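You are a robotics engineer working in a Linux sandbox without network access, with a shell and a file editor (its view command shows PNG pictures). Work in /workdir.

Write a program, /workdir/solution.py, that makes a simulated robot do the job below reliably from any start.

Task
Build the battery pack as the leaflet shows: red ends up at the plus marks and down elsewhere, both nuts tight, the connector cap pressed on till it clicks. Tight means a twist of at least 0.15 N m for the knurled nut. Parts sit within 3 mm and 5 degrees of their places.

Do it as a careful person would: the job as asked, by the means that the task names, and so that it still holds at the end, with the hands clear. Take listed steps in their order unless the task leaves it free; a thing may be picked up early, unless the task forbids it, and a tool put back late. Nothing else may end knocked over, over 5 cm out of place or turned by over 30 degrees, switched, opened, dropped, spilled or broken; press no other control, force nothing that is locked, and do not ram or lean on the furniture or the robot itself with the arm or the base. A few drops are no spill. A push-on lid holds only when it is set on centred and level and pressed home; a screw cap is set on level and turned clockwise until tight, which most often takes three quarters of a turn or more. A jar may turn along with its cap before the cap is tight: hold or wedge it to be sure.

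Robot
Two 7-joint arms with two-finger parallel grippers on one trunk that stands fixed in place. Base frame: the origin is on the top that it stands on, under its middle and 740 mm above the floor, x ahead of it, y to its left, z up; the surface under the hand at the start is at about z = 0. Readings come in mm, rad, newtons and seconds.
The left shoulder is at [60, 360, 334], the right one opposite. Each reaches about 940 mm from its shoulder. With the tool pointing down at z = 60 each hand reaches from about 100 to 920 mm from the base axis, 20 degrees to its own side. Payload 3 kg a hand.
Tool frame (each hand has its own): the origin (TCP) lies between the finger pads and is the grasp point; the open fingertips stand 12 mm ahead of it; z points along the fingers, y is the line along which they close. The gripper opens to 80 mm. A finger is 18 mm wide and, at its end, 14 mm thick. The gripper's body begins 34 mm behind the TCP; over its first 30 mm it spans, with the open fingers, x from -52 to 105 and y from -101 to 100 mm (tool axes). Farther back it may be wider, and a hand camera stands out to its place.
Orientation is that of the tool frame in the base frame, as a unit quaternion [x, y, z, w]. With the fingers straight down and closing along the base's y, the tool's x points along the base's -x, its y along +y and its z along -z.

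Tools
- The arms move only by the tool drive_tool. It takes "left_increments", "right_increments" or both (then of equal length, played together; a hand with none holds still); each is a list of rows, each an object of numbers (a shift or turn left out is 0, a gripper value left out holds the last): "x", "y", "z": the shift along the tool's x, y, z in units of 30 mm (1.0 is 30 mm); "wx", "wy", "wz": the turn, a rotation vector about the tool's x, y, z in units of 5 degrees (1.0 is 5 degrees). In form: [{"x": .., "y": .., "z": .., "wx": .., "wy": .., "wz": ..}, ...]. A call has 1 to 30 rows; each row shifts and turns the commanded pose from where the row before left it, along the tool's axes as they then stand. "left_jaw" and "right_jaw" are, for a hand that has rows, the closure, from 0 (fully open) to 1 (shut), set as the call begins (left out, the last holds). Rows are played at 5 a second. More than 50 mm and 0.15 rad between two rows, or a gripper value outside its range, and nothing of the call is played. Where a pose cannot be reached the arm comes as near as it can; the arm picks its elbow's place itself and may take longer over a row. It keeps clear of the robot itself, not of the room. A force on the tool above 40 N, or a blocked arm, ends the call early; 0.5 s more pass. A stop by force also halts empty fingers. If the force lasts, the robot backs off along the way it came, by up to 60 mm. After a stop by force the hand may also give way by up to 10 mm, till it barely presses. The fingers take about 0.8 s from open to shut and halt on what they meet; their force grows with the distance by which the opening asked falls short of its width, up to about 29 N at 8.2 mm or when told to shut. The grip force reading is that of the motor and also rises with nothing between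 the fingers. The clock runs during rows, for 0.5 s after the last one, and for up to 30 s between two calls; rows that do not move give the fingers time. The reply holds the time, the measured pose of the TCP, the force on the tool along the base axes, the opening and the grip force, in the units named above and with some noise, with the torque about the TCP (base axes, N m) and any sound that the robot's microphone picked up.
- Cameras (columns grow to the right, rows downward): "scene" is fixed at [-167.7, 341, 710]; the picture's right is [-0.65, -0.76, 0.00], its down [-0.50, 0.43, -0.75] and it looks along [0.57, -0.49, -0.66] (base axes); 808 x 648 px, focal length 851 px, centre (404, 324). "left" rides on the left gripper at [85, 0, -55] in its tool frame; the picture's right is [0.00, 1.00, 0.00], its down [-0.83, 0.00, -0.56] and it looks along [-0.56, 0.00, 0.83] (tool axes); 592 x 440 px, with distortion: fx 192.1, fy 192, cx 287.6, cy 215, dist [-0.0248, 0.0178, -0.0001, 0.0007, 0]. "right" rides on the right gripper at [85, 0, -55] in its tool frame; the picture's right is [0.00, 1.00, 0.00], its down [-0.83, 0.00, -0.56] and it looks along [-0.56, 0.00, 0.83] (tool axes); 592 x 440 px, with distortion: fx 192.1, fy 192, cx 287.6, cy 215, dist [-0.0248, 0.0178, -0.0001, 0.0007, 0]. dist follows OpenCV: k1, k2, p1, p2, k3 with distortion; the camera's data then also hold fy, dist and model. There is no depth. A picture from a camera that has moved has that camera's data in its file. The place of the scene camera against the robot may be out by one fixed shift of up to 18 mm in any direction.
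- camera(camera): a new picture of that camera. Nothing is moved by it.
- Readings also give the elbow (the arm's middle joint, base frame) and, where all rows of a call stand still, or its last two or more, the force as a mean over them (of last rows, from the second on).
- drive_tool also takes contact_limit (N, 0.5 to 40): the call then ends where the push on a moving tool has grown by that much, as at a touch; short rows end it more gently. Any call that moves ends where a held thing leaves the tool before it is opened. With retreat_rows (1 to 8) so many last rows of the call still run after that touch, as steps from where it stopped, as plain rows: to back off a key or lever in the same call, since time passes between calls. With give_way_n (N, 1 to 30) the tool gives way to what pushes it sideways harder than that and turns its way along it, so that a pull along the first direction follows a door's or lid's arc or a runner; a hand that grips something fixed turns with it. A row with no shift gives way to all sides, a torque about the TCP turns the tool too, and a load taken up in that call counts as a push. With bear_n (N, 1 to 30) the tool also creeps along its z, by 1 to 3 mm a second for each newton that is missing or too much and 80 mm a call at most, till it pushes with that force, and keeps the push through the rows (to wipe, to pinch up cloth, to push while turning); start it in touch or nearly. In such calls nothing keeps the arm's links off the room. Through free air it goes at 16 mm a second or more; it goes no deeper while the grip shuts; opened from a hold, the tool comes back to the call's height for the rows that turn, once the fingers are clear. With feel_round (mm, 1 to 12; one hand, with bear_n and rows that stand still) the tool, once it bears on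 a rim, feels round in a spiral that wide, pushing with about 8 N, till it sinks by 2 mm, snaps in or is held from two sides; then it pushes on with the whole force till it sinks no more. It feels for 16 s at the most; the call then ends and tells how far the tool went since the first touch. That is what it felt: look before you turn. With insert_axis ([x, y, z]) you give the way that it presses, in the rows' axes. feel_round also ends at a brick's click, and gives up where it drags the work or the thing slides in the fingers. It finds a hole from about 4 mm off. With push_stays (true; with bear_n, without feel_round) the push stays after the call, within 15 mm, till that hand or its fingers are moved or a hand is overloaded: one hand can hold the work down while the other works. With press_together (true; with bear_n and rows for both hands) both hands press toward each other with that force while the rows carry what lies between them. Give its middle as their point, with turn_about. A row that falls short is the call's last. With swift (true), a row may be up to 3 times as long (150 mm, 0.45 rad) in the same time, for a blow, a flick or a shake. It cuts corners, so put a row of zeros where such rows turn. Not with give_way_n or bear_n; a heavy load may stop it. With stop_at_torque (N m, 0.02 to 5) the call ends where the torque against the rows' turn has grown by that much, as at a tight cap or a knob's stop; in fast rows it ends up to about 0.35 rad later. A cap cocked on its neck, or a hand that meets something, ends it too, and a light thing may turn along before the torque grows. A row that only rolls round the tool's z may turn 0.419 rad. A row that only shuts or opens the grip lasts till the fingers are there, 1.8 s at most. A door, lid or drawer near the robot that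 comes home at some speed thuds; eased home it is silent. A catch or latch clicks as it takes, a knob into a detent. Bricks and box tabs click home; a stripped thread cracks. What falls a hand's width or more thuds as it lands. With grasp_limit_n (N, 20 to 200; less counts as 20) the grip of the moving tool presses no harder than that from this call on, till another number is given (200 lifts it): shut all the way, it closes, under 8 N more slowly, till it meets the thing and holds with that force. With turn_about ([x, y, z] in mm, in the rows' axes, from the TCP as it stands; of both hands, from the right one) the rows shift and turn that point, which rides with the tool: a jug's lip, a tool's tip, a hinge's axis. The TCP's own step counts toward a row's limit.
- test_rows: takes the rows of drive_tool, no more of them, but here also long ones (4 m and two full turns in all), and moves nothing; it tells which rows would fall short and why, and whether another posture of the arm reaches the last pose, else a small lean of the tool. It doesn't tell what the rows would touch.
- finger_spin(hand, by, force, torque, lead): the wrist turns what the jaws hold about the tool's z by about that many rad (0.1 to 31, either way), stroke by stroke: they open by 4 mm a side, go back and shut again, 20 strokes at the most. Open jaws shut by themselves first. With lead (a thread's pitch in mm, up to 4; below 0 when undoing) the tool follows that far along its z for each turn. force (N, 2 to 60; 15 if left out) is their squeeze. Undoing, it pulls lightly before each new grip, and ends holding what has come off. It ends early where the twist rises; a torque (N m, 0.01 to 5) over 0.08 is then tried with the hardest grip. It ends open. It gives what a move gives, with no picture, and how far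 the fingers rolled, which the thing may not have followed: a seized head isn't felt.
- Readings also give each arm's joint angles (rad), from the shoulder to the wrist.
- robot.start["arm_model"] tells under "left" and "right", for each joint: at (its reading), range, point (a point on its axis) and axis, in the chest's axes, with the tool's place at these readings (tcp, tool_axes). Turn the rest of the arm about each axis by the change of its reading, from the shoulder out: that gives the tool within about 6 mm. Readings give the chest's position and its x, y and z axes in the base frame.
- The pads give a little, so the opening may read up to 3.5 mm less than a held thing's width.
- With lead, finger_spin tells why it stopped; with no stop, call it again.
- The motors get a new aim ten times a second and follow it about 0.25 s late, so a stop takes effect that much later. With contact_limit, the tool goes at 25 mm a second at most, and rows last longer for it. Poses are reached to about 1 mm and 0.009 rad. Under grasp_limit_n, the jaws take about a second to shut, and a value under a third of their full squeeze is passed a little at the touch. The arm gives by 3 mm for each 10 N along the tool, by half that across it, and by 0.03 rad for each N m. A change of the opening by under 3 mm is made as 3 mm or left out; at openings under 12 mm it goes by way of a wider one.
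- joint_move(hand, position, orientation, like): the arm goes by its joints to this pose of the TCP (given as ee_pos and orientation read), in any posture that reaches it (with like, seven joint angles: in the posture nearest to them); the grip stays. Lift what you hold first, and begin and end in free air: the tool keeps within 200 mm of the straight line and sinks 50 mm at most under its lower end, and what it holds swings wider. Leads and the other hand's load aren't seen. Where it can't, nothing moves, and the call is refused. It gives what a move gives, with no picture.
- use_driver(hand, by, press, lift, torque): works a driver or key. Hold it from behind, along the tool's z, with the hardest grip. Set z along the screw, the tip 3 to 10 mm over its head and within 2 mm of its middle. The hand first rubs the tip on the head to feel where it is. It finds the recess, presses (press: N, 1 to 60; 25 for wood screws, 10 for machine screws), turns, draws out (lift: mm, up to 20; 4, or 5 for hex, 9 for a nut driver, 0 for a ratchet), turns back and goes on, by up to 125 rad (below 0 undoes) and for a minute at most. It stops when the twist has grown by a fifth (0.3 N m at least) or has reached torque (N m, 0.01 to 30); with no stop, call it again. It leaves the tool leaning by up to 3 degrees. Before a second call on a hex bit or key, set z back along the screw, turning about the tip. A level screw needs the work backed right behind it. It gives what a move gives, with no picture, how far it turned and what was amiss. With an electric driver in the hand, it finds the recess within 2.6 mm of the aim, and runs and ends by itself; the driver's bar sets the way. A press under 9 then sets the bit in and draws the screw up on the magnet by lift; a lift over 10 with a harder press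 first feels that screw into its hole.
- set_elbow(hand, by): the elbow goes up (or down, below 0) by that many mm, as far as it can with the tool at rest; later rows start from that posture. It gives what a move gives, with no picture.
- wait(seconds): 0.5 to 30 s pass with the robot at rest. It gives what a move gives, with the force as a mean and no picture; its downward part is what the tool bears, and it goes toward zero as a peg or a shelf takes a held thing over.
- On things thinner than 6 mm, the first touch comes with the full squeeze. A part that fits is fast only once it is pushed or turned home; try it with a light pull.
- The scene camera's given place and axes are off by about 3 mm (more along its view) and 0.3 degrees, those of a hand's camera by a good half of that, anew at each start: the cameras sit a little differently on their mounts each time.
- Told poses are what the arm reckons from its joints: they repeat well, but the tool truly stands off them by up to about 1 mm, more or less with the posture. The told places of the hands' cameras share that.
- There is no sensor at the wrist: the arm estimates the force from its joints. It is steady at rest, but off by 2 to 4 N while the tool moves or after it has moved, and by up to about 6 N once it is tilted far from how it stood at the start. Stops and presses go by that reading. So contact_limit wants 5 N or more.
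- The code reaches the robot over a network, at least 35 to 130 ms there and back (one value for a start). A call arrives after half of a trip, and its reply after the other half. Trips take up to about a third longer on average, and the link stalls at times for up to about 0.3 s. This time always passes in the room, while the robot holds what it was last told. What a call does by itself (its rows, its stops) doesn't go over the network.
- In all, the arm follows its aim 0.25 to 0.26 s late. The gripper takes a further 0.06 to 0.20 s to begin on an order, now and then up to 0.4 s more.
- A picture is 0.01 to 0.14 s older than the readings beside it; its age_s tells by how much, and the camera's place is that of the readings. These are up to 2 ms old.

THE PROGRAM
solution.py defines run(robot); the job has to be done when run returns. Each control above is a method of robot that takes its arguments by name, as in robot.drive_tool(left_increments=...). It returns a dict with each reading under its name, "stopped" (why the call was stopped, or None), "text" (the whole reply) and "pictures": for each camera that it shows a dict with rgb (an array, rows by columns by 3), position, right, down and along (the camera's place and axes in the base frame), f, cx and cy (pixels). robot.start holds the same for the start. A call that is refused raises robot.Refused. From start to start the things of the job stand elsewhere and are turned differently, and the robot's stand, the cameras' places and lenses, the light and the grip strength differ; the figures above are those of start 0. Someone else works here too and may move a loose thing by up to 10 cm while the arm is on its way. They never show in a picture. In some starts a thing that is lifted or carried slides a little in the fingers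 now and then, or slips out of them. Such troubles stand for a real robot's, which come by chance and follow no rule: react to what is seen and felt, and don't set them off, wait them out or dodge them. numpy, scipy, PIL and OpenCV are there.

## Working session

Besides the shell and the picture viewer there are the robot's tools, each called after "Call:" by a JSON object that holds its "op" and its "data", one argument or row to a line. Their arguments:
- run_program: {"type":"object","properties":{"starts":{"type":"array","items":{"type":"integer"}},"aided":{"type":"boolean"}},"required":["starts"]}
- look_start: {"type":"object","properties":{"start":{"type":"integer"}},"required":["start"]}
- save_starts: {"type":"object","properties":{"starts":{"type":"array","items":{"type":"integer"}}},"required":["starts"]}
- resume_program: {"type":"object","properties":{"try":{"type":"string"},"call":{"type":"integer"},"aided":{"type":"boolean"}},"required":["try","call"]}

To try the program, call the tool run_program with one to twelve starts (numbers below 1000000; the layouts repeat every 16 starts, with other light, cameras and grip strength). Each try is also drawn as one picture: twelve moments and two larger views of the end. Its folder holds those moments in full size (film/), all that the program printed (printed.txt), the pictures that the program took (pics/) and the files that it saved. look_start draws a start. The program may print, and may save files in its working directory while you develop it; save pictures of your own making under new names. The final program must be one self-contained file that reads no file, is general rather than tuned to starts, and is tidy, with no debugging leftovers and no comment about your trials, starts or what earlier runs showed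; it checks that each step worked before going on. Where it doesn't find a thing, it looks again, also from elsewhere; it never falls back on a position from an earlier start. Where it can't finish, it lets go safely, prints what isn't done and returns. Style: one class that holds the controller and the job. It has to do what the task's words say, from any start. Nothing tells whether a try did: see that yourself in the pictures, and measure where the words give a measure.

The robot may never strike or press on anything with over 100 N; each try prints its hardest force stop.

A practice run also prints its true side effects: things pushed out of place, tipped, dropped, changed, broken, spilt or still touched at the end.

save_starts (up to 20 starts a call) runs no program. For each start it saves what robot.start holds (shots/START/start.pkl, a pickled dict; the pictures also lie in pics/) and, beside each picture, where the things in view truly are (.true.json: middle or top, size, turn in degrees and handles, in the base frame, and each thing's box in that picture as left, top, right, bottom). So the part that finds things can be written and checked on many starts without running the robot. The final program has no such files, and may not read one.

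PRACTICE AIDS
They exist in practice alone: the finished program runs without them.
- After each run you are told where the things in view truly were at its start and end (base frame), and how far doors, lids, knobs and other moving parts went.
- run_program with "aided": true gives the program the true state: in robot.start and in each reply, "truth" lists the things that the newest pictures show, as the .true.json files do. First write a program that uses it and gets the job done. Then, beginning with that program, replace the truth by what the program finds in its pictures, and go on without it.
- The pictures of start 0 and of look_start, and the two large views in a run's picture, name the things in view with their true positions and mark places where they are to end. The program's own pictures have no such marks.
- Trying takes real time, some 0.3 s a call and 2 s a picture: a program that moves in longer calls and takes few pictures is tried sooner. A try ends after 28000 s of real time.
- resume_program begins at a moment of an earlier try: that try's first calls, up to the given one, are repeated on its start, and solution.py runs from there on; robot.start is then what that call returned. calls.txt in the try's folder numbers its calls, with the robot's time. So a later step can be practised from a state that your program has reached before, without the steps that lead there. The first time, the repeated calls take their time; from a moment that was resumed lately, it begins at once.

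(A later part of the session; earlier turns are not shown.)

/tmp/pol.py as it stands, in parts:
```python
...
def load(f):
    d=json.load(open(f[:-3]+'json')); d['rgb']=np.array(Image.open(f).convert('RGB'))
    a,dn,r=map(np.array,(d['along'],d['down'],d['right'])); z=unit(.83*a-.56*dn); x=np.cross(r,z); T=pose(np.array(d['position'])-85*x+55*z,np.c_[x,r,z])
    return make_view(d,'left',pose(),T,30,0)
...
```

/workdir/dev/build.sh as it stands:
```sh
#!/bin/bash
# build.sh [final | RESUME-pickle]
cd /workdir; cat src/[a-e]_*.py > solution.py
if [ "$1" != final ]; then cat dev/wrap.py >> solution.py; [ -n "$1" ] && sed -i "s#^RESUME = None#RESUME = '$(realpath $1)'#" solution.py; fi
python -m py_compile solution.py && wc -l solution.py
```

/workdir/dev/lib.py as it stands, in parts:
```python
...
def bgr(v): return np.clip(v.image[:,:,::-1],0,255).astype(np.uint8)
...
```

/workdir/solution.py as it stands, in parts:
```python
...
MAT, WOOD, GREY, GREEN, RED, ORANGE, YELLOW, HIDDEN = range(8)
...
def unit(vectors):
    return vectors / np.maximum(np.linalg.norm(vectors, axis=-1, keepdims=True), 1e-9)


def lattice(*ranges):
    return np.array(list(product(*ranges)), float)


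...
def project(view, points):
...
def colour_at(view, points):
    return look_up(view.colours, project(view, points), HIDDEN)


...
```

Call:
{"op": "resume_program", "data": {
  "try": "045_start89",
  "call": 616
}}

```text
start 89: the program ran to its end; ended at 1432 s after 7 calls; force stops 0; side effects: none; picture: runs/047_start89/film.png
truly, at the start (base frame, mm): lithium cell middle [362.0, 178.0, 47.0], turned -90.0 degrees; lithium cell middle [219.0, 31.0, 47.0], turned 10.0 degrees; lithium cell middle [458.0, -33.0, 47.0], turned 86.0 degrees; lithium cell middle [424.0, 132.0, 47.0], turned 120.0 degrees; lithium cell middle [362.0, 86.0, 47.0], turned -170.0 degrees; lithium cell middle [424.0, 86.0, 47.0], turned -100.0 degrees; lithium cell middle [492.0, 1.0, 33.0], turned -75.0 degrees; lithium cell middle [495.0, -137.0, 33.0], turned 15.0 degrees; rod sleeve middle [227.0, 222.0, 15.0], turned -37.0 degrees; contact bridge middle [200.0, -207.0, 18.0], turned 119.0 degrees; rod sleeve middle [433.0, 238.0, 15.0], turned -98.0 degrees; contact bridge middle [221.0, -316.0, 22.0], turned -173.0 degrees; cell collar middle [430.0, -268.0, 24.0], turned -90.0 degrees; pack cover middle [344.0, -272.0, 25.0], turned -90.0 degrees; knurled nut middle [181.0, 100.0, 7.0], turned 105.0 degrees; knurled nut middle [275.0, -17.0, 21.0], turned 148.0 degrees
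truly, at the end (base frame, mm): lithium cell middle [328.0, -81.0, 52.0], turned 180.0 degrees; lithium cell middle [329.0, -35.0, 52.0], turned 75.0 degrees; connector cap middle [230.0, -141.0, 22.0], turned -122.0 degrees; battery kit board middle [340.0, -70.0, 13.0], turned -90.0 degrees; battery kit leaflet middle [615.0, -70.0, 133.0], turned -90.0 degrees; orange crew t-shirt middle [99.0, -650.0, 30.0], its own corners (two of the hem, then the upper outer ends) [[21.0, -629.0, 2.0], [87.0, -679.0, 5.0], [86.0, -736.0, 1.0], [43.0, -561.0, 1.0]], the middle of its top edge [197.0, -675.0, 9.0], 18% lying open; folded orange t-shirt middle [90.0, -1073.0, 31.0], turned -89.0 degrees; folded orange t-shirt middle [99.0, -1068.0, 10.0], turned -91.0 degrees
left [340.4, -130.3, 114.2] 27.1
14.5 15 [339.8, -129.4, 112.5] None ['fingers rolled: 14.504', 'strokes: 6']
14.5 15 [339.5, -129.8, 111.7] None ['fingers rolled: 14.504', 'strokes: 6']
31 15 [339.0, -129.2, 110.9] None ['fingers rolled: 15.882', 'strokes: 6']
12 60 [339.5, -129.9, 112.6] None ['fingers rolled: 12.008', 'strokes: 5']
14.5 15 [340.0, -129.5, 116.3] None ['fingers rolled: 14.504', 'strokes: 6']
6 60 [339.4, -129.7, 116.9] None ['fingers rolled: 6.004', 'strokes: 6']
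```

```bash
cd /workdir; dev/build.sh final; cmp solution.py final_045.py && cmp solution.py runs/045_start80/solution.py && echo restored; cat > /tmp/sl.py <<'EOF'
exec(open('/tmp/pol.py').read().split('rows=[]')[0])
sl=[]
for run in sys.argv[1:]:
    s=int(run.split('start')[1]); B=np.array({2:(290,-20.),11:(290,-20.),4:(340,-120.),12:(340,-20.)}.get(s%16,(340,-70.)))
    fs=sorted([f for f in glob.glob('/workdir/runs/%s/pics/*.png'%run) if 'scene' not in f and '/000' not in f],key=lambda f:int(f.split('/')[-1].split('_')[0]))
    best=(-9,None); box=lattice((B[0]-28,B[0]+28),(B[1]-80,B[1]+80),(30,100))
    for f in fs:
        d=json.load(open(f[:-3]+'json')); p=np.array(d['position'])
        if np.linalg.norm(p[:2]-B)>330 or (unit(box-p)@d['along']).min()<.45: continue
        v=load(f)
        r=[max((colour_at(v,np.c_[np.tile(B+(dx,y+dy),(8,1)),np.linspace(44,62,8)])==RED).mean() for dx in(-3,0,3) for dy in (-3,0,3)) for y in(-60,60)]
        tops=np.c_[B+np.array([(a,b) for a in(-11.5,11.5) for b in(-34.5,-11.5,11.5,34.5)]),np.full(8,84.5)]
        ring=np.array([(6.5*np.cos(t),6.5*np.sin(t),0) for t in np.arange(0,6.2,.4)])
        c=np.array([colour_at(v,t+ring) for t in tops]); red=np.sort((c==RED).mean(1))
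        sc=min(r)+.6*(red[-4:].mean()-red[:4].mean())+40/np.linalg.norm(p-np.r_[B,60])-(c==HIDDEN).mean()
        if sc>best[0]: best=(sc,v)
    v=best[1]; uv=project(v,box); c=(uv.max(0)+uv.min(0))/2; k=min(320/np.ptp(uv[:,0]),240/np.ptp(uv[:,1]))
    im=cv2.warpAffine(bgr(v),np.array([[k,0,160-k*c[0]],[0,k,120-k*c[1]]]),(320,240),flags=cv2.INTER_CUBIC); cv2.putText(im,str(s),(3,18),0,.6,(255,255,255),2); sl.append(im)
while len(sl)%4: sl.append(sl[0]*0)
cv2.imwrite('/tmp/sl.png',np.vstack([np.hstack(sl[i:i+4]) for i in range(0,len(sl),4)]))
EOF
```

```text
2008 solution.py
restored
```

Call:
{"op": "run_program", "data": {
  "starts": [84,86,90,91,92,93]
}}

```text
start 84: the program ran to its end; ended at 1386 s after 717 calls; force stops 0; side effects: none; picture: runs/048_start84/film.png
truly, at the start (base frame, mm): lithium cell middle [362.0, 128.0, 47.0], turned -90.0 degrees; lithium cell middle [321.0, 124.0, 47.0], turned 82.0 degrees; lithium cell middle [502.0, 6.0, 24.0], turned -27.0 degrees; lithium cell middle [424.0, 82.0, 47.0], turned 120.0 degrees; lithium cell middle [362.0, 36.0, 47.0], turned -170.0 degrees; lithium cell middle [424.0, 36.0, 47.0], turned -100.0 degrees; lithium cell middle [490.0, -303.0, 33.0], turned 60.0 degrees; lithium cell middle [315.0, 65.0, 47.0], turned 135.0 degrees; rod sleeve middle [190.0, -90.0, 15.0], turned 172.0 degrees; contact bridge middle [264.0, -382.0, 22.0], turned 93.0 degrees; rod sleeve middle [288.0, 30.0, 29.0], turned 8.0 degrees; contact bridge middle [474.0, -380.0, 21.0], turned 130.0 degrees; cell collar middle [411.0, -179.0, 24.0], turned -92.0 degrees; pack cover middle [344.0, -322.0, 25.0], turned -90.0 degrees; knurled nut middle [262.0, 105.0, 21.0], turned 32.0 degrees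; knurled nut middle [211.0, 20.0, 21.0], turned -87.0 degrees
truly, at the end (base frame, mm): contact bridge middle [340.0, -97.0, 92.0], turned 90.0 degrees; contact bridge middle [340.0, -143.0, 92.0], turned -90.0 degrees; cell collar middle [340.0, -120.0, 80.0], turned -90.0 degrees; pack cover middle [340.0, -120.0, 93.0], turned -90.0 degrees; knurled nut middle [339.0, -180.0, 103.0], turned -95.0 degrees; knurled nut middle [340.0, -60.0, 103.0], turned -166.0 degrees; connector cap middle [339.0, -208.0, 39.0], turned -90.0 degrees; orange crew t-shirt middle [99.0, -700.0, 30.0], its own corners (two of the hem, then the upper outer ends) [[21.0, -679.0, 2.0], [87.0, -729.0, 5.0], [86.0, -786.0, 1.0], [44.0, -611.0, 1.0]], the middle of its top edge [197.0, -725.0, 9.0], 18% lying open; battery kit leaflet middle [615.0, -120.0, 133.0], turned -90.0 degrees; cell holder middle [340.0, -135.0, 60.0], turned -90.0 degrees; battery kit board middle [340.0, -120.0, 13.0], turned -90.0 degrees; folded orange t-shirt middle [90.0, -1123.0, 31.0], turned -89.0 degrees; folded orange t-shirt middle [99.0, -1118.0, 10.0], turned -91.0 degrees
The pack is built.

start 86: the program ran to its end; ended at 1440 s after 763 calls; force stops 0; side effects: none; picture: runs/048_start86/film.png
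truly, at the start (base frame, mm): lithium cell middle [362.0, 178.0, 47.0], turned -90.0 degrees; lithium cell middle [177.0, 67.0, 9.0], turned -76.0 degrees; lithium cell middle [438.0, -65.0, 47.0], turned -50.0 degrees; lithium cell middle [424.0, 132.0, 47.0], turned 120.0 degrees; lithium cell middle [362.0, 86.0, 47.0], turned -170.0 degrees; lithium cell middle [424.0, 86.0, 47.0], turned -100.0 degrees; lithium cell middle [503.0, 55.0, 9.0], turned -90.0 degrees; lithium cell middle [464.0, 148.0, 47.0], turned -35.0 degrees; rod sleeve middle [405.0, 229.0, 15.0], turned -35.0 degrees; contact bridge middle [189.0, -260.0, 15.0], turned 96.0 degrees; rod sleeve middle [275.0, 199.0, 29.0], turned -173.0 degrees; contact bridge middle [220.0, -88.0, 22.0], turned 99.0 degrees; cell collar middle [444.0, -203.0, 24.0], turned -85.0 degrees; pack cover middle [344.0, -272.0, 25.0], turned -90.0 degrees; knurled nut middle [265.0, 43.0, 21.0], turned -73.0 degrees; knurled nut middle [197.0, 14.0, 7.0], turned -12.0 degrees
truly, at the end (base frame, mm): lithium cell middle [328.0, -104.0, 52.0], turned -150.0 degrees; lithium cell middle [328.0, -81.0, 52.0], turned -29.0 degrees; lithium cell middle [328.0, -58.0, 52.0], turned -125.0 degrees; lithium cell middle [328.0, -35.0, 52.0], turned -35.0 degrees; contact bridge middle [339.0, -93.0, 92.0], turned 0.0 degrees; contact bridge middle [340.0, -47.0, 92.0], turned 90.0 degrees; cell collar middle [340.0, -70.0, 80.0], turned -90.0 degrees; pack cover middle [340.0, -70.0, 93.0], turned -90.0 degrees; knurled nut middle [339.0, -130.0, 103.0], turned -126.0 degrees; knurled nut middle [340.0, -10.0, 103.0], turned -92.0 degrees; connector cap middle [339.0, -158.0, 39.0], turned -90.0 degrees; orange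 crew t-shirt middle [98.0, -650.0, 30.0], its own corners (two of the hem, then the upper outer ends) [[21.0, -629.0, 2.0], [87.0, -679.0, 5.0], [86.0, -736.0, 1.0], [43.0, -561.0, 1.0]], the middle of its top edge [197.0, -675.0, 9.0], 18% lying open; cell holder middle [340.0, -84.0, 60.0], turned -90.0 degrees; folded orange t-shirt middle [90.0, -1073.0, 31.0], turned -89.0 degrees; battery kit board middle [340.0, -70.0, 13.0], turned -90.0 degrees; folded orange t-shirt middle [98.0, -1068.0, 10.0], turned -91.0 degrees
Setback: the left arm fell short: None
The pack is built.

start 90: the program ran to its end; ended at 1745 s after 858 calls; force stops 0; side effects: none; picture: runs/048_start90/film.png
truly, at the start (base frame, mm): lithium cell middle [362.0, 178.0, 47.0], turned -90.0 degrees; lithium cell middle [227.0, 238.0, 33.0], turned 161.0 degrees; lithium cell middle [482.0, 70.0, 33.0], turned 34.0 degrees; lithium cell middle [424.0, 132.0, 47.0], turned 120.0 degrees; lithium cell middle [362.0, 86.0, 47.0], turned -170.0 degrees; lithium cell middle [424.0, 86.0, 47.0], turned -100.0 degrees; lithium cell middle [440.0, -7.0, 47.0], turned 51.0 degrees; lithium cell middle [401.0, -230.0, 47.0], turned -118.0 degrees; rod sleeve middle [275.0, 199.0, 29.0], turned 170.0 degrees; contact bridge middle [265.0, -308.0, 22.0], turned 73.0 degrees; rod sleeve middle [192.0, -6.0, 6.0], turned 89.0 degrees; contact bridge middle [270.0, -158.0, 22.0], turned 15.0 degrees; cell collar middle [423.0, -112.0, 24.0], turned -92.0 degrees; pack cover middle [344.0, -272.0, 25.0], turned -90.0 degrees; knurled nut middle [268.0, 153.0, 21.0], turned -144.0 degrees; knurled nut middle [264.0, -15.0, 21.0], turned 77.0 degrees
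truly, at the end (base frame, mm): contact bridge middle [340.0, -92.0, 92.0], turned 90.0 degrees; contact bridge middle [341.0, -47.0, 92.0], turned -1.0 degrees; cell collar middle [341.0, -70.0, 80.0], turned -90.0 degrees; pack cover middle [341.0, -69.0, 93.0], turned -90.0 degrees; knurled nut middle [341.0, -10.0, 103.0], turned 172.0 degrees; knurled nut middle [340.0, -130.0, 103.0], turned 42.0 degrees; connector cap middle [340.0, -158.0, 39.0], turned 90.0 degrees; orange crew t-shirt middle [98.0, -650.0, 30.0], its own corners (two of the hem, then the upper outer ends) [[21.0, -629.0, 2.0], [87.0, -679.0, 5.0], [86.0, -736.0, 1.0], [43.0, -561.0, 1.0]], the middle of its top edge [197.0, -675.0, 9.0], 18% lying open; battery kit leaflet middle [615.0, -70.0, 133.0], turned -90.0 degrees; cell holder middle [340.0, -84.0, 60.0], turned -90.0 degrees; folded orange t-shirt middle [90.0, -1073.0, 31.0], turned -89.0 degrees; battery kit board middle [341.0, -70.0, 13.0], turned -90.0 degrees; folded orange t-shirt middle [98.0, -1068.0, 10.0], turned -91.0 degrees
Setback: the cell has slipped out of the fingers
The pack is built.

start 91: the program ran to its end; ended at 1269 s after 626 calls; force stops 0; side effects: none; picture: runs/048_start91/film.png
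truly, at the start (base frame, mm): lithium cell middle [312.0, 228.0, 47.0], turned -90.0 degrees; lithium cell middle [188.0, 241.0, 47.0], turned -12.0 degrees; lithium cell middle [414.0, 49.0, 47.0], turned -4.0 degrees; lithium cell middle [374.0, 182.0, 47.0], turned 120.0 degrees; lithium cell middle [312.0, 136.0, 47.0], turned -170.0 degrees; lithium cell middle [374.0, 136.0, 47.0], turned -100.0 degrees; lithium cell middle [388.0, -11.0, 47.0], turned 140.0 degrees; lithium cell middle [415.0, -94.0, 47.0], turned -53.0 degrees; rod sleeve middle [196.0, 200.0, 29.0], turned -47.0 degrees; contact bridge middle [175.0, -180.0, 22.0], turned -149.0 degrees; rod sleeve middle [143.0, 5.0, 15.0], turned 64.0 degrees; contact bridge middle [224.0, -263.0, 22.0], turned 88.0 degrees; cell collar middle [380.0, -218.0, 24.0], turned -90.0 degrees; pack cover middle [294.0, -222.0, 25.0], turned -90.0 degrees; knurled nut middle [168.0, 72.0, 21.0], turned -123.0 degrees; knurled nut middle [212.0, -4.0, 21.0], turned 26.0 degrees
truly, at the end (base frame, mm): contact bridge middle [290.0, 2.0, 92.0], turned -180.0 degrees; contact bridge middle [290.0, -43.0, 92.0], turned 90.0 degrees; cell collar middle [290.0, -20.0, 80.0], turned -90.0 degrees; pack cover middle [290.0, -21.0, 93.0], turned -90.0 degrees; knurled nut middle [290.0, 40.0, 103.0], turned -128.0 degrees; knurled nut middle [290.0, -80.0, 103.0], turned -54.0 degrees; connector cap middle [291.0, -108.0, 39.0], turned -90.0 degrees; battery kit leaflet middle [559.0, 17.0, 133.0], turned -88.0 degrees; cell holder middle [290.0, -34.0, 60.0], turned -90.0 degrees; folded orange t-shirt middle [40.0, -1023.0, 31.0], turned -89.0 degrees; battery kit board middle [290.0, -20.0, 13.0], turned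 -90.0 degrees; folded orange t-shirt middle [48.0, -1018.0, 10.0], turned -91.0 degrees; orange crew t-shirt middle [48.0, -600.0, 30.0], its own corners (two of the hem, then the upper outer ends) [[-29.0, -579.0, 2.0], [37.0, -629.0, 5.0], [36.0, -686.0, 1.0], [-7.0, -511.0, 1.0]], the middle of its top edge [147.0, -625.0, 9.0], 18% lying open
The pack is built.

start 92: the program ran to its end; ended at 1384 s after 724 calls; force stops 0; side effects: none; picture: runs/048_start92/film.png
truly, at the start (base frame, mm): lithium cell middle [362.0, 228.0, 47.0], turned -90.0 degrees; lithium cell middle [227.0, 140.0, 47.0], turned -178.0 degrees; lithium cell middle [528.0, 215.0, 33.0], turned 76.0 degrees; lithium cell middle [424.0, 182.0, 47.0], turned 120.0 degrees; lithium cell middle [362.0, 136.0, 47.0], turned -170.0 degrees; lithium cell middle [424.0, 136.0, 47.0], turned -100.0 degrees; lithium cell middle [402.0, 12.0, 47.0], turned -109.0 degrees; lithium cell middle [324.0, 201.0, 47.0], turned -102.0 degrees; rod sleeve middle [294.0, 126.0, 29.0], turned -85.0 degrees; contact bridge middle [262.0, -170.0, 22.0], turned -90.0 degrees; rod sleeve middle [191.0, 237.0, 15.0], turned 162.0 degrees; contact bridge middle [198.0, -196.0, 17.0], turned -155.0 degrees; cell collar middle [431.0, -175.0, 24.0], turned -96.0 degrees; pack cover middle [344.0, -222.0, 25.0], turned -90.0 degrees; knurled nut middle [201.0, 95.0, 10.0], turned -91.0 degrees; knurled nut middle [284.0, 68.0, 21.0], turned 125.0 degrees
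truly, at the end (base frame, mm): rod sleeve middle [340.0, 39.0, 55.0], turned -92.0 degrees; contact bridge middle [340.0, 3.0, 92.0], turned -90.0 degrees; contact bridge middle [339.0, -43.0, 92.0], turned -180.0 degrees; cell collar middle [340.0, -21.0, 80.0], turned -90.0 degrees; pack cover middle [340.0, -21.0, 93.0], turned -90.0 degrees; knurled nut middle [340.0, -80.0, 103.0], turned -44.0 degrees; knurled nut middle [340.0, 40.0, 103.0], turned 46.0 degrees; connector cap middle [340.0, -108.0, 39.0], turned 90.0 degrees; battery kit leaflet middle [601.0, -32.0, 133.0], turned -92.0 degrees; power plug middle [151.0, 710.0, 6.0], turned 90.0 degrees; cell holder middle [340.0, -35.0, 60.0], turned -90.0 degrees; wiring chart middle [524.0, 885.0, 133.0], turned -90.0 degrees; power lead middle [37.0, 834.0, 3.0]; battery kit board middle [340.0, -20.0, 13.0], turned -90.0 degrees; video plug middle [153.0, 652.0, 6.0], turned 90.0 degrees; video lead middle [37.0, 936.0, 3.0]
Setback: the cell has slipped out of the fingers
Setback: the cell has slipped out of the fingers
The pack is built.

start 93: the program ran to its end; ended at 1279 s after 664 calls; force stops 0; side effects: none; picture: runs/048_start93/film.png
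truly, at the start (base frame, mm): lithium cell middle [362.0, 178.0, 47.0], turned -90.0 degrees; lithium cell middle [169.0, 159.0, 9.0], turned -91.0 degrees; lithium cell middle [482.0, -58.0, 33.0], turned 31.0 degrees; lithium cell middle [424.0, 132.0, 47.0], turned 120.0 degrees; lithium cell middle [362.0, 86.0, 47.0], turned -170.0 degrees; lithium cell middle [424.0, 86.0, 47.0], turned -100.0 degrees; lithium cell middle [403.0, -159.0, 47.0], turned -63.0 degrees; lithium cell middle [317.0, 149.0, 47.0], turned 88.0 degrees; rod sleeve middle [216.0, -32.0, 29.0], turned -59.0 degrees; contact bridge middle [268.0, -176.0, 22.0], turned 146.0 degrees; rod sleeve middle [277.0, -119.0, 29.0], turned 4.0 degrees; contact bridge middle [201.0, -334.0, 18.0], turned -13.0 degrees; cell collar middle [430.0, -268.0, 24.0], turned -90.0 degrees; pack cover middle [344.0, -272.0, 25.0], turned -90.0 degrees; knurled nut middle [191.0, 30.0, 7.0], turned -66.0 degrees; knurled nut middle [267.0, -37.0, 21.0], turned 35.0 degrees
truly, at the end (base frame, mm): contact bridge middle [340.0, -47.0, 92.0], turned 180.0 degrees; contact bridge middle [340.0, -93.0, 92.0], turned 90.0 degrees; cell collar middle [340.0, -70.0, 80.0], turned -90.0 degrees; pack cover middle [340.0, -70.0, 93.0], turned -90.0 degrees; knurled nut middle [340.0, -10.0, 103.0], turned -147.0 degrees; knurled nut middle [339.0, -130.0, 103.0], turned -41.0 degrees; connector cap middle [339.0, -158.0, 39.0], turned 90.0 degrees; orange crew t-shirt middle [98.0, -650.0, 30.0], its own corners (two of the hem, then the upper outer ends) [[21.0, -629.0, 2.0], [87.0, -679.0, 5.0], [86.0, -736.0, 1.0], [43.0, -561.0, 1.0]], the middle of its top edge [197.0, -675.0, 9.0], 18% lying open;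 battery kit leaflet middle [615.0, -70.0, 133.0], turned -90.0 degrees; cell holder middle [340.0, -84.0, 60.0], turned -90.0 degrees; folded orange t-shirt middle [90.0, -1073.0, 31.0], turned -89.0 degrees; battery kit board middle [340.0, -70.0, 13.0], turned -90.0 degrees; folded orange t-shirt middle [98.0, -1068.0, 10.0], turned -91.0 degrees
The pack is built.
```

```bash
cd /workdir; OMP_NUM_THREADS=1 python /tmp/sl.py $(cd runs; ls -d 045_start* 048_start*); cmp solution.py runs/048_start93/solution.py && echo same; grep -n -i "open(\|pickle\|print(" solution.py; grep -c finger_spin runs/048_start*/calls.txt; cat runs/045_start*/printed.txt runs/048_start*/printed.txt | sort | uniq -c
```

```text
same
1989:            print('Setback:', setback)
1991:        print('Not fitted: ' + ', '.join(left) if left else 'The pack is built.')
2000:                print('Setback:', setback)
runs/048_start84/calls.txt:6
runs/048_start86/calls.txt:6
runs/048_start90/calls.txt:6
runs/048_start91/calls.txt:7
runs/048_start92/calls.txt:6
runs/048_start93/calls.txt:6
      1 Setback: a bridge seems to be gone from where it was
      1 Setback: the cap has slipped out of the fingers
      1 Setback: the cap is not seen under the hand
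      5 Setback: the cell has slipped out of the fingers
      2 Setback: the left arm fell short: None
      1 Setback: the nut has not become tight
      1 Setback: the sleeve has slipped out of the fingers
     16 The pack is built.
```

View /tmp/sl.png

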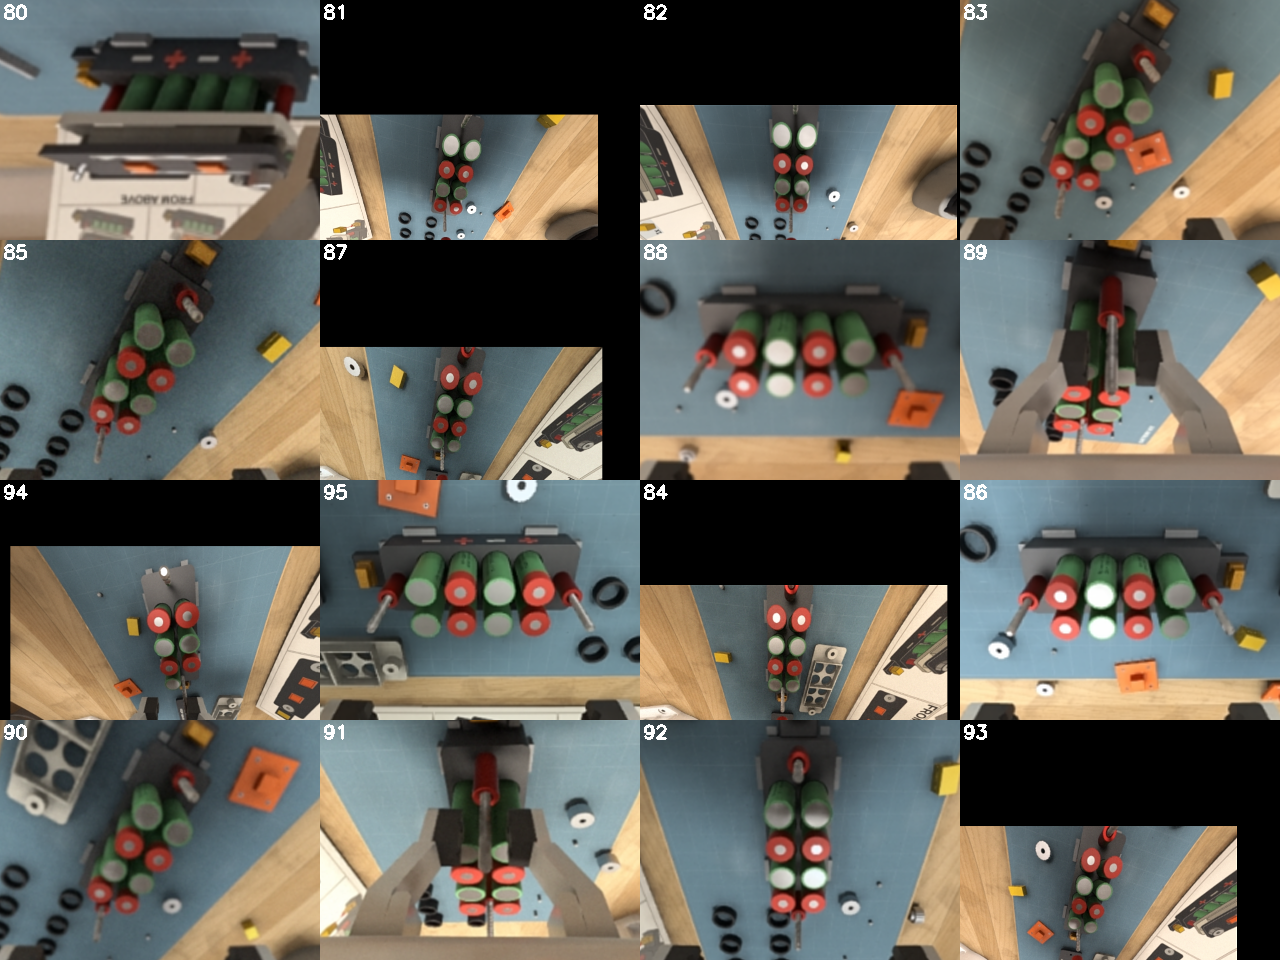

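```bash
cd /workdir; cat > /tmp/sl2.py <<'EOF'
exec(open('/tmp/pol.py').read().split('rows=[]')[0])
def crop(v,box,s):
    uv=project(v,box); c=(uv.max(0)+uv.min(0))/2; k=min(320/np.ptp(uv[:,0]),220/np.ptp(uv[:,1]))
    im=cv2.warpAffine(bgr(v),np.array([[k,0,160-k*c[0]],[0,k,110-k*c[1]]]),(320,220),flags=cv2.INTER_CUBIC); im=(255*(im/255.)**.7).astype(np.uint8); cv2.putText(im,str(s),(3,18),0,.6,(255,255,255),2); return im
sl=[];ex=[]
for run in sys.argv[1:]:
    s=int(run.split('start')[1]); B=np.array({2:(290,-20.),11:(290,-20.),4:(340,-120.),12:(340,-20.)}.get(s%16,(340,-70.)))
    fs=sorted([f for f in glob.glob('/workdir/runs/%s/pics/*.png'%run) if 'scene' not in f and '/000' not in f],key=lambda f:int(f.split('/')[-1].split('_')[0]))
    best=(-9,None); top=(-9,None); box=lattice((B[0]-26,B[0]+26),(B[1]-75,B[1]+75),(30,100))
    for f in fs[len(fs)//2:]:
        d=json.load(open(f[:-3]+'json')); p=np.array(d['position'])
        if np.linalg.norm(p[:2]-B)>330 or (unit(box-p)@d['along']).min()<.5: continue
        v=load(f)
        if s==94:
            tops=np.c_[B+np.array([(a,b) for a in(-11.5,11.5) for b in(-34.5,-11.5,11.5,34.5)]),np.full(8,84.5)]
            ring=np.array([(6.5*np.cos(t),6.5*np.sin(t),0) for t in np.arange(0,6.2,.4)])
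            c=np.array([colour_at(v,t+ring) for t in tops]); sc=np.sort((c==RED).mean(1))[-4:].mean()-3*(c==HIDDEN).mean()+int(f.split('/')[-1].split('_')[0])/1000
            if sc>top[0]: top=(sc,v)
        if abs(p[0]-B[0])<.8*abs(p[1]-B[1]): continue
        r=[max((colour_at(v,np.c_[np.tile(B+(dx,y+dy),(8,1)),np.linspace(43,58,8)])==RED).mean() for dx in(-3,0,3) for dy in (-3,0,3)) for y in(-60,60)]
        sc=min(r)+40/np.linalg.norm(p-np.r_[B,60])
        if sc>best[0]: best=(sc,v)
    sl.append(crop(best[1],box,s))
    if s==94: ex.append(crop(top[1],box,'94 cells'))
sl+=ex
while len(sl)%5: sl.append(sl[0]*0)
cv2.imwrite('/tmp/sl.png',np.vstack([np.hstack(sl[i:i+5]) for i in range(0,len(sl),5)]))
EOF
OMP_NUM_THREADS=1 python /tmp/sl2.py $(cd runs; ls -d 045_start* 048_start*)
```

```text
(no output)
```

View /tmp/sl.png

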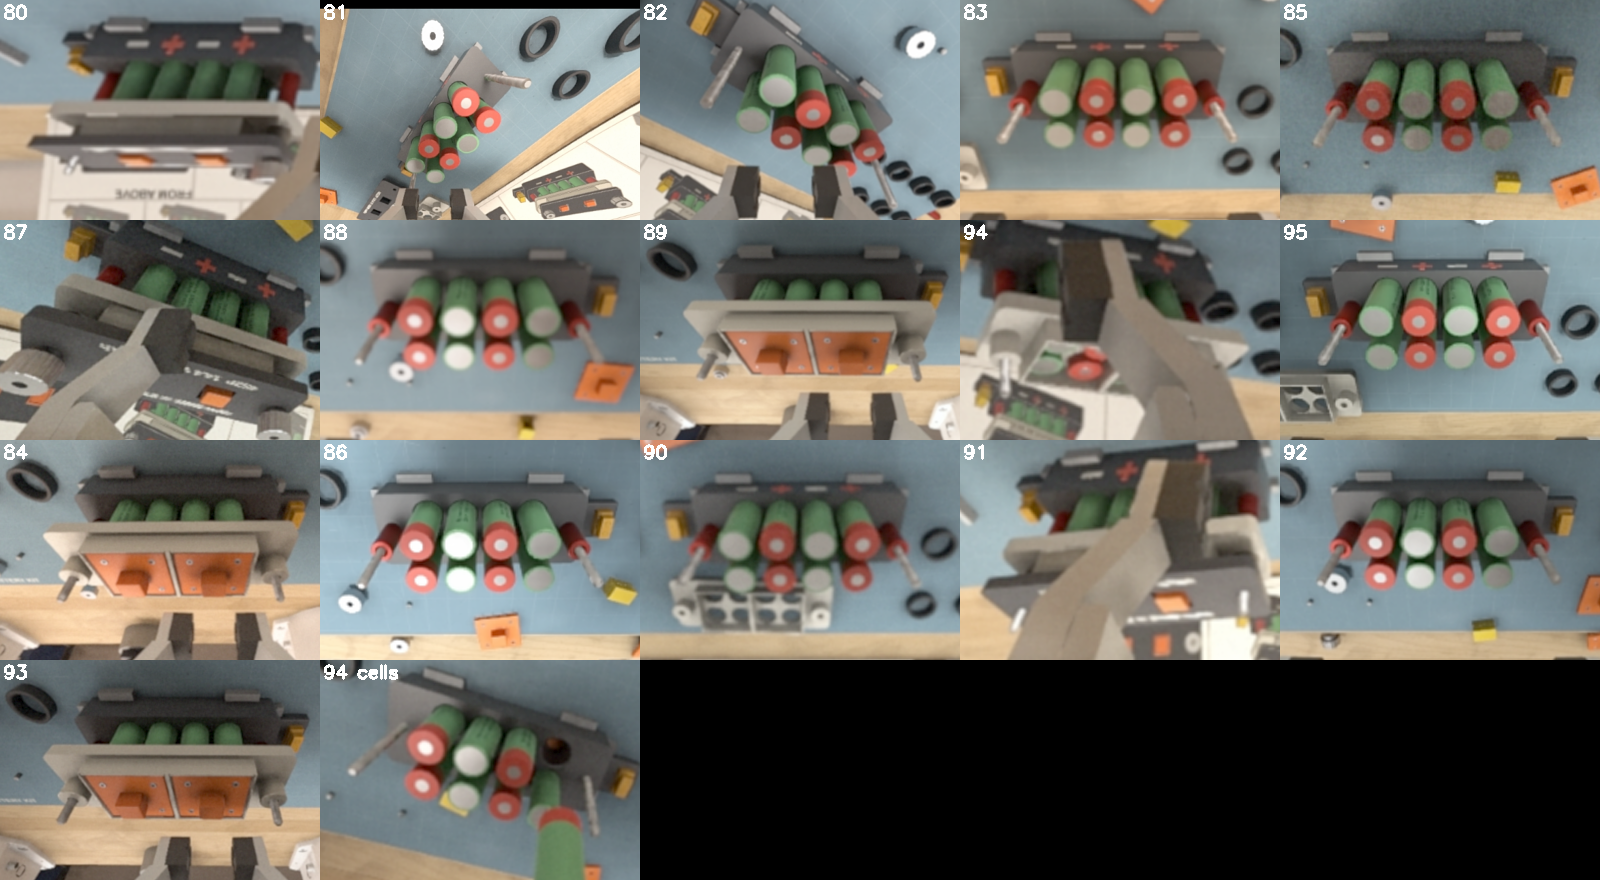

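```bash
cd /workdir; cat > /tmp/sl3.py <<'EOF'
exec(open('/tmp/sl2.py').read().split('sl=[];ex')[0])
rows=[[],[]]
for run in sys.argv[1:]:
    s=int(run.split('start')[1]); B=np.array({2:(290,-20.),11:(290,-20.),4:(340,-120.),12:(340,-20.)}.get(s%16,(340,-70.)))
    fs=sorted([f for f in glob.glob('/workdir/runs/%s/pics/*.png'%run) if 'scene' not in f and '/000' not in f],key=lambda f:int(f.split('/')[-1].split('_')[0]))
    for k,y in enumerate((-60,60)):
        best=(-9,None); R=B+(0,y)
        for f in fs:
            d=json.load(open(f[:-3]+'json')); a,dn=np.array(d['along']),np.array(d['down']); p=np.array(d['position'])-85*(-.56*a-.83*dn)+55*(.83*a-.56*dn)
            if np.linalg.norm(p[:2]-R)>6 or not 80<p[2]<110: continue
            v=load(f); sc=(colour_at(v,np.c_[np.tile(R,(8,1)),np.linspace(43,62,8)])==RED).mean()
            if sc>best[0]: best=(sc,v)
        rows[k].append(crop(best[1],lattice((R[0]-22,R[0]+22),(R[1]-22,R[1]+22),(30,80)),'%d rod %d'%(s,k)))
cv2.imwrite('/tmp/sl.png',np.vstack([np.hstack(r) for r in rows]))
EOF
OMP_NUM_THREADS=1 python /tmp/sl3.py 045_start81 045_start82 045_start89 048_start84 048_start93; cmp solution.py runs/048_start93/solution.py && echo final in place
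```

```text
final in place
```

View /tmp/sl.png

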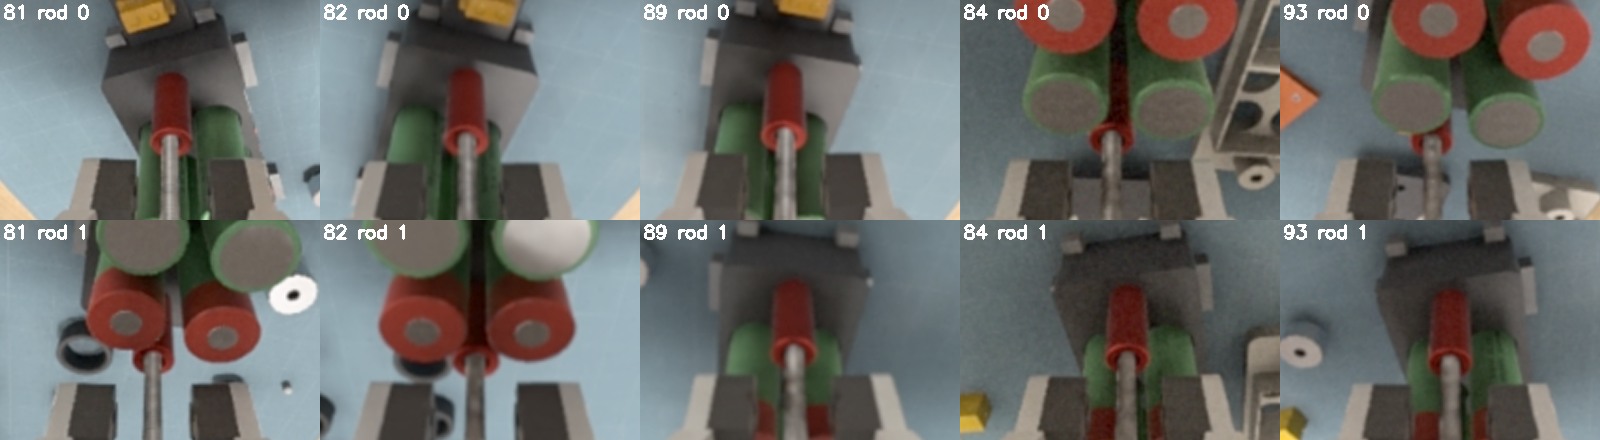

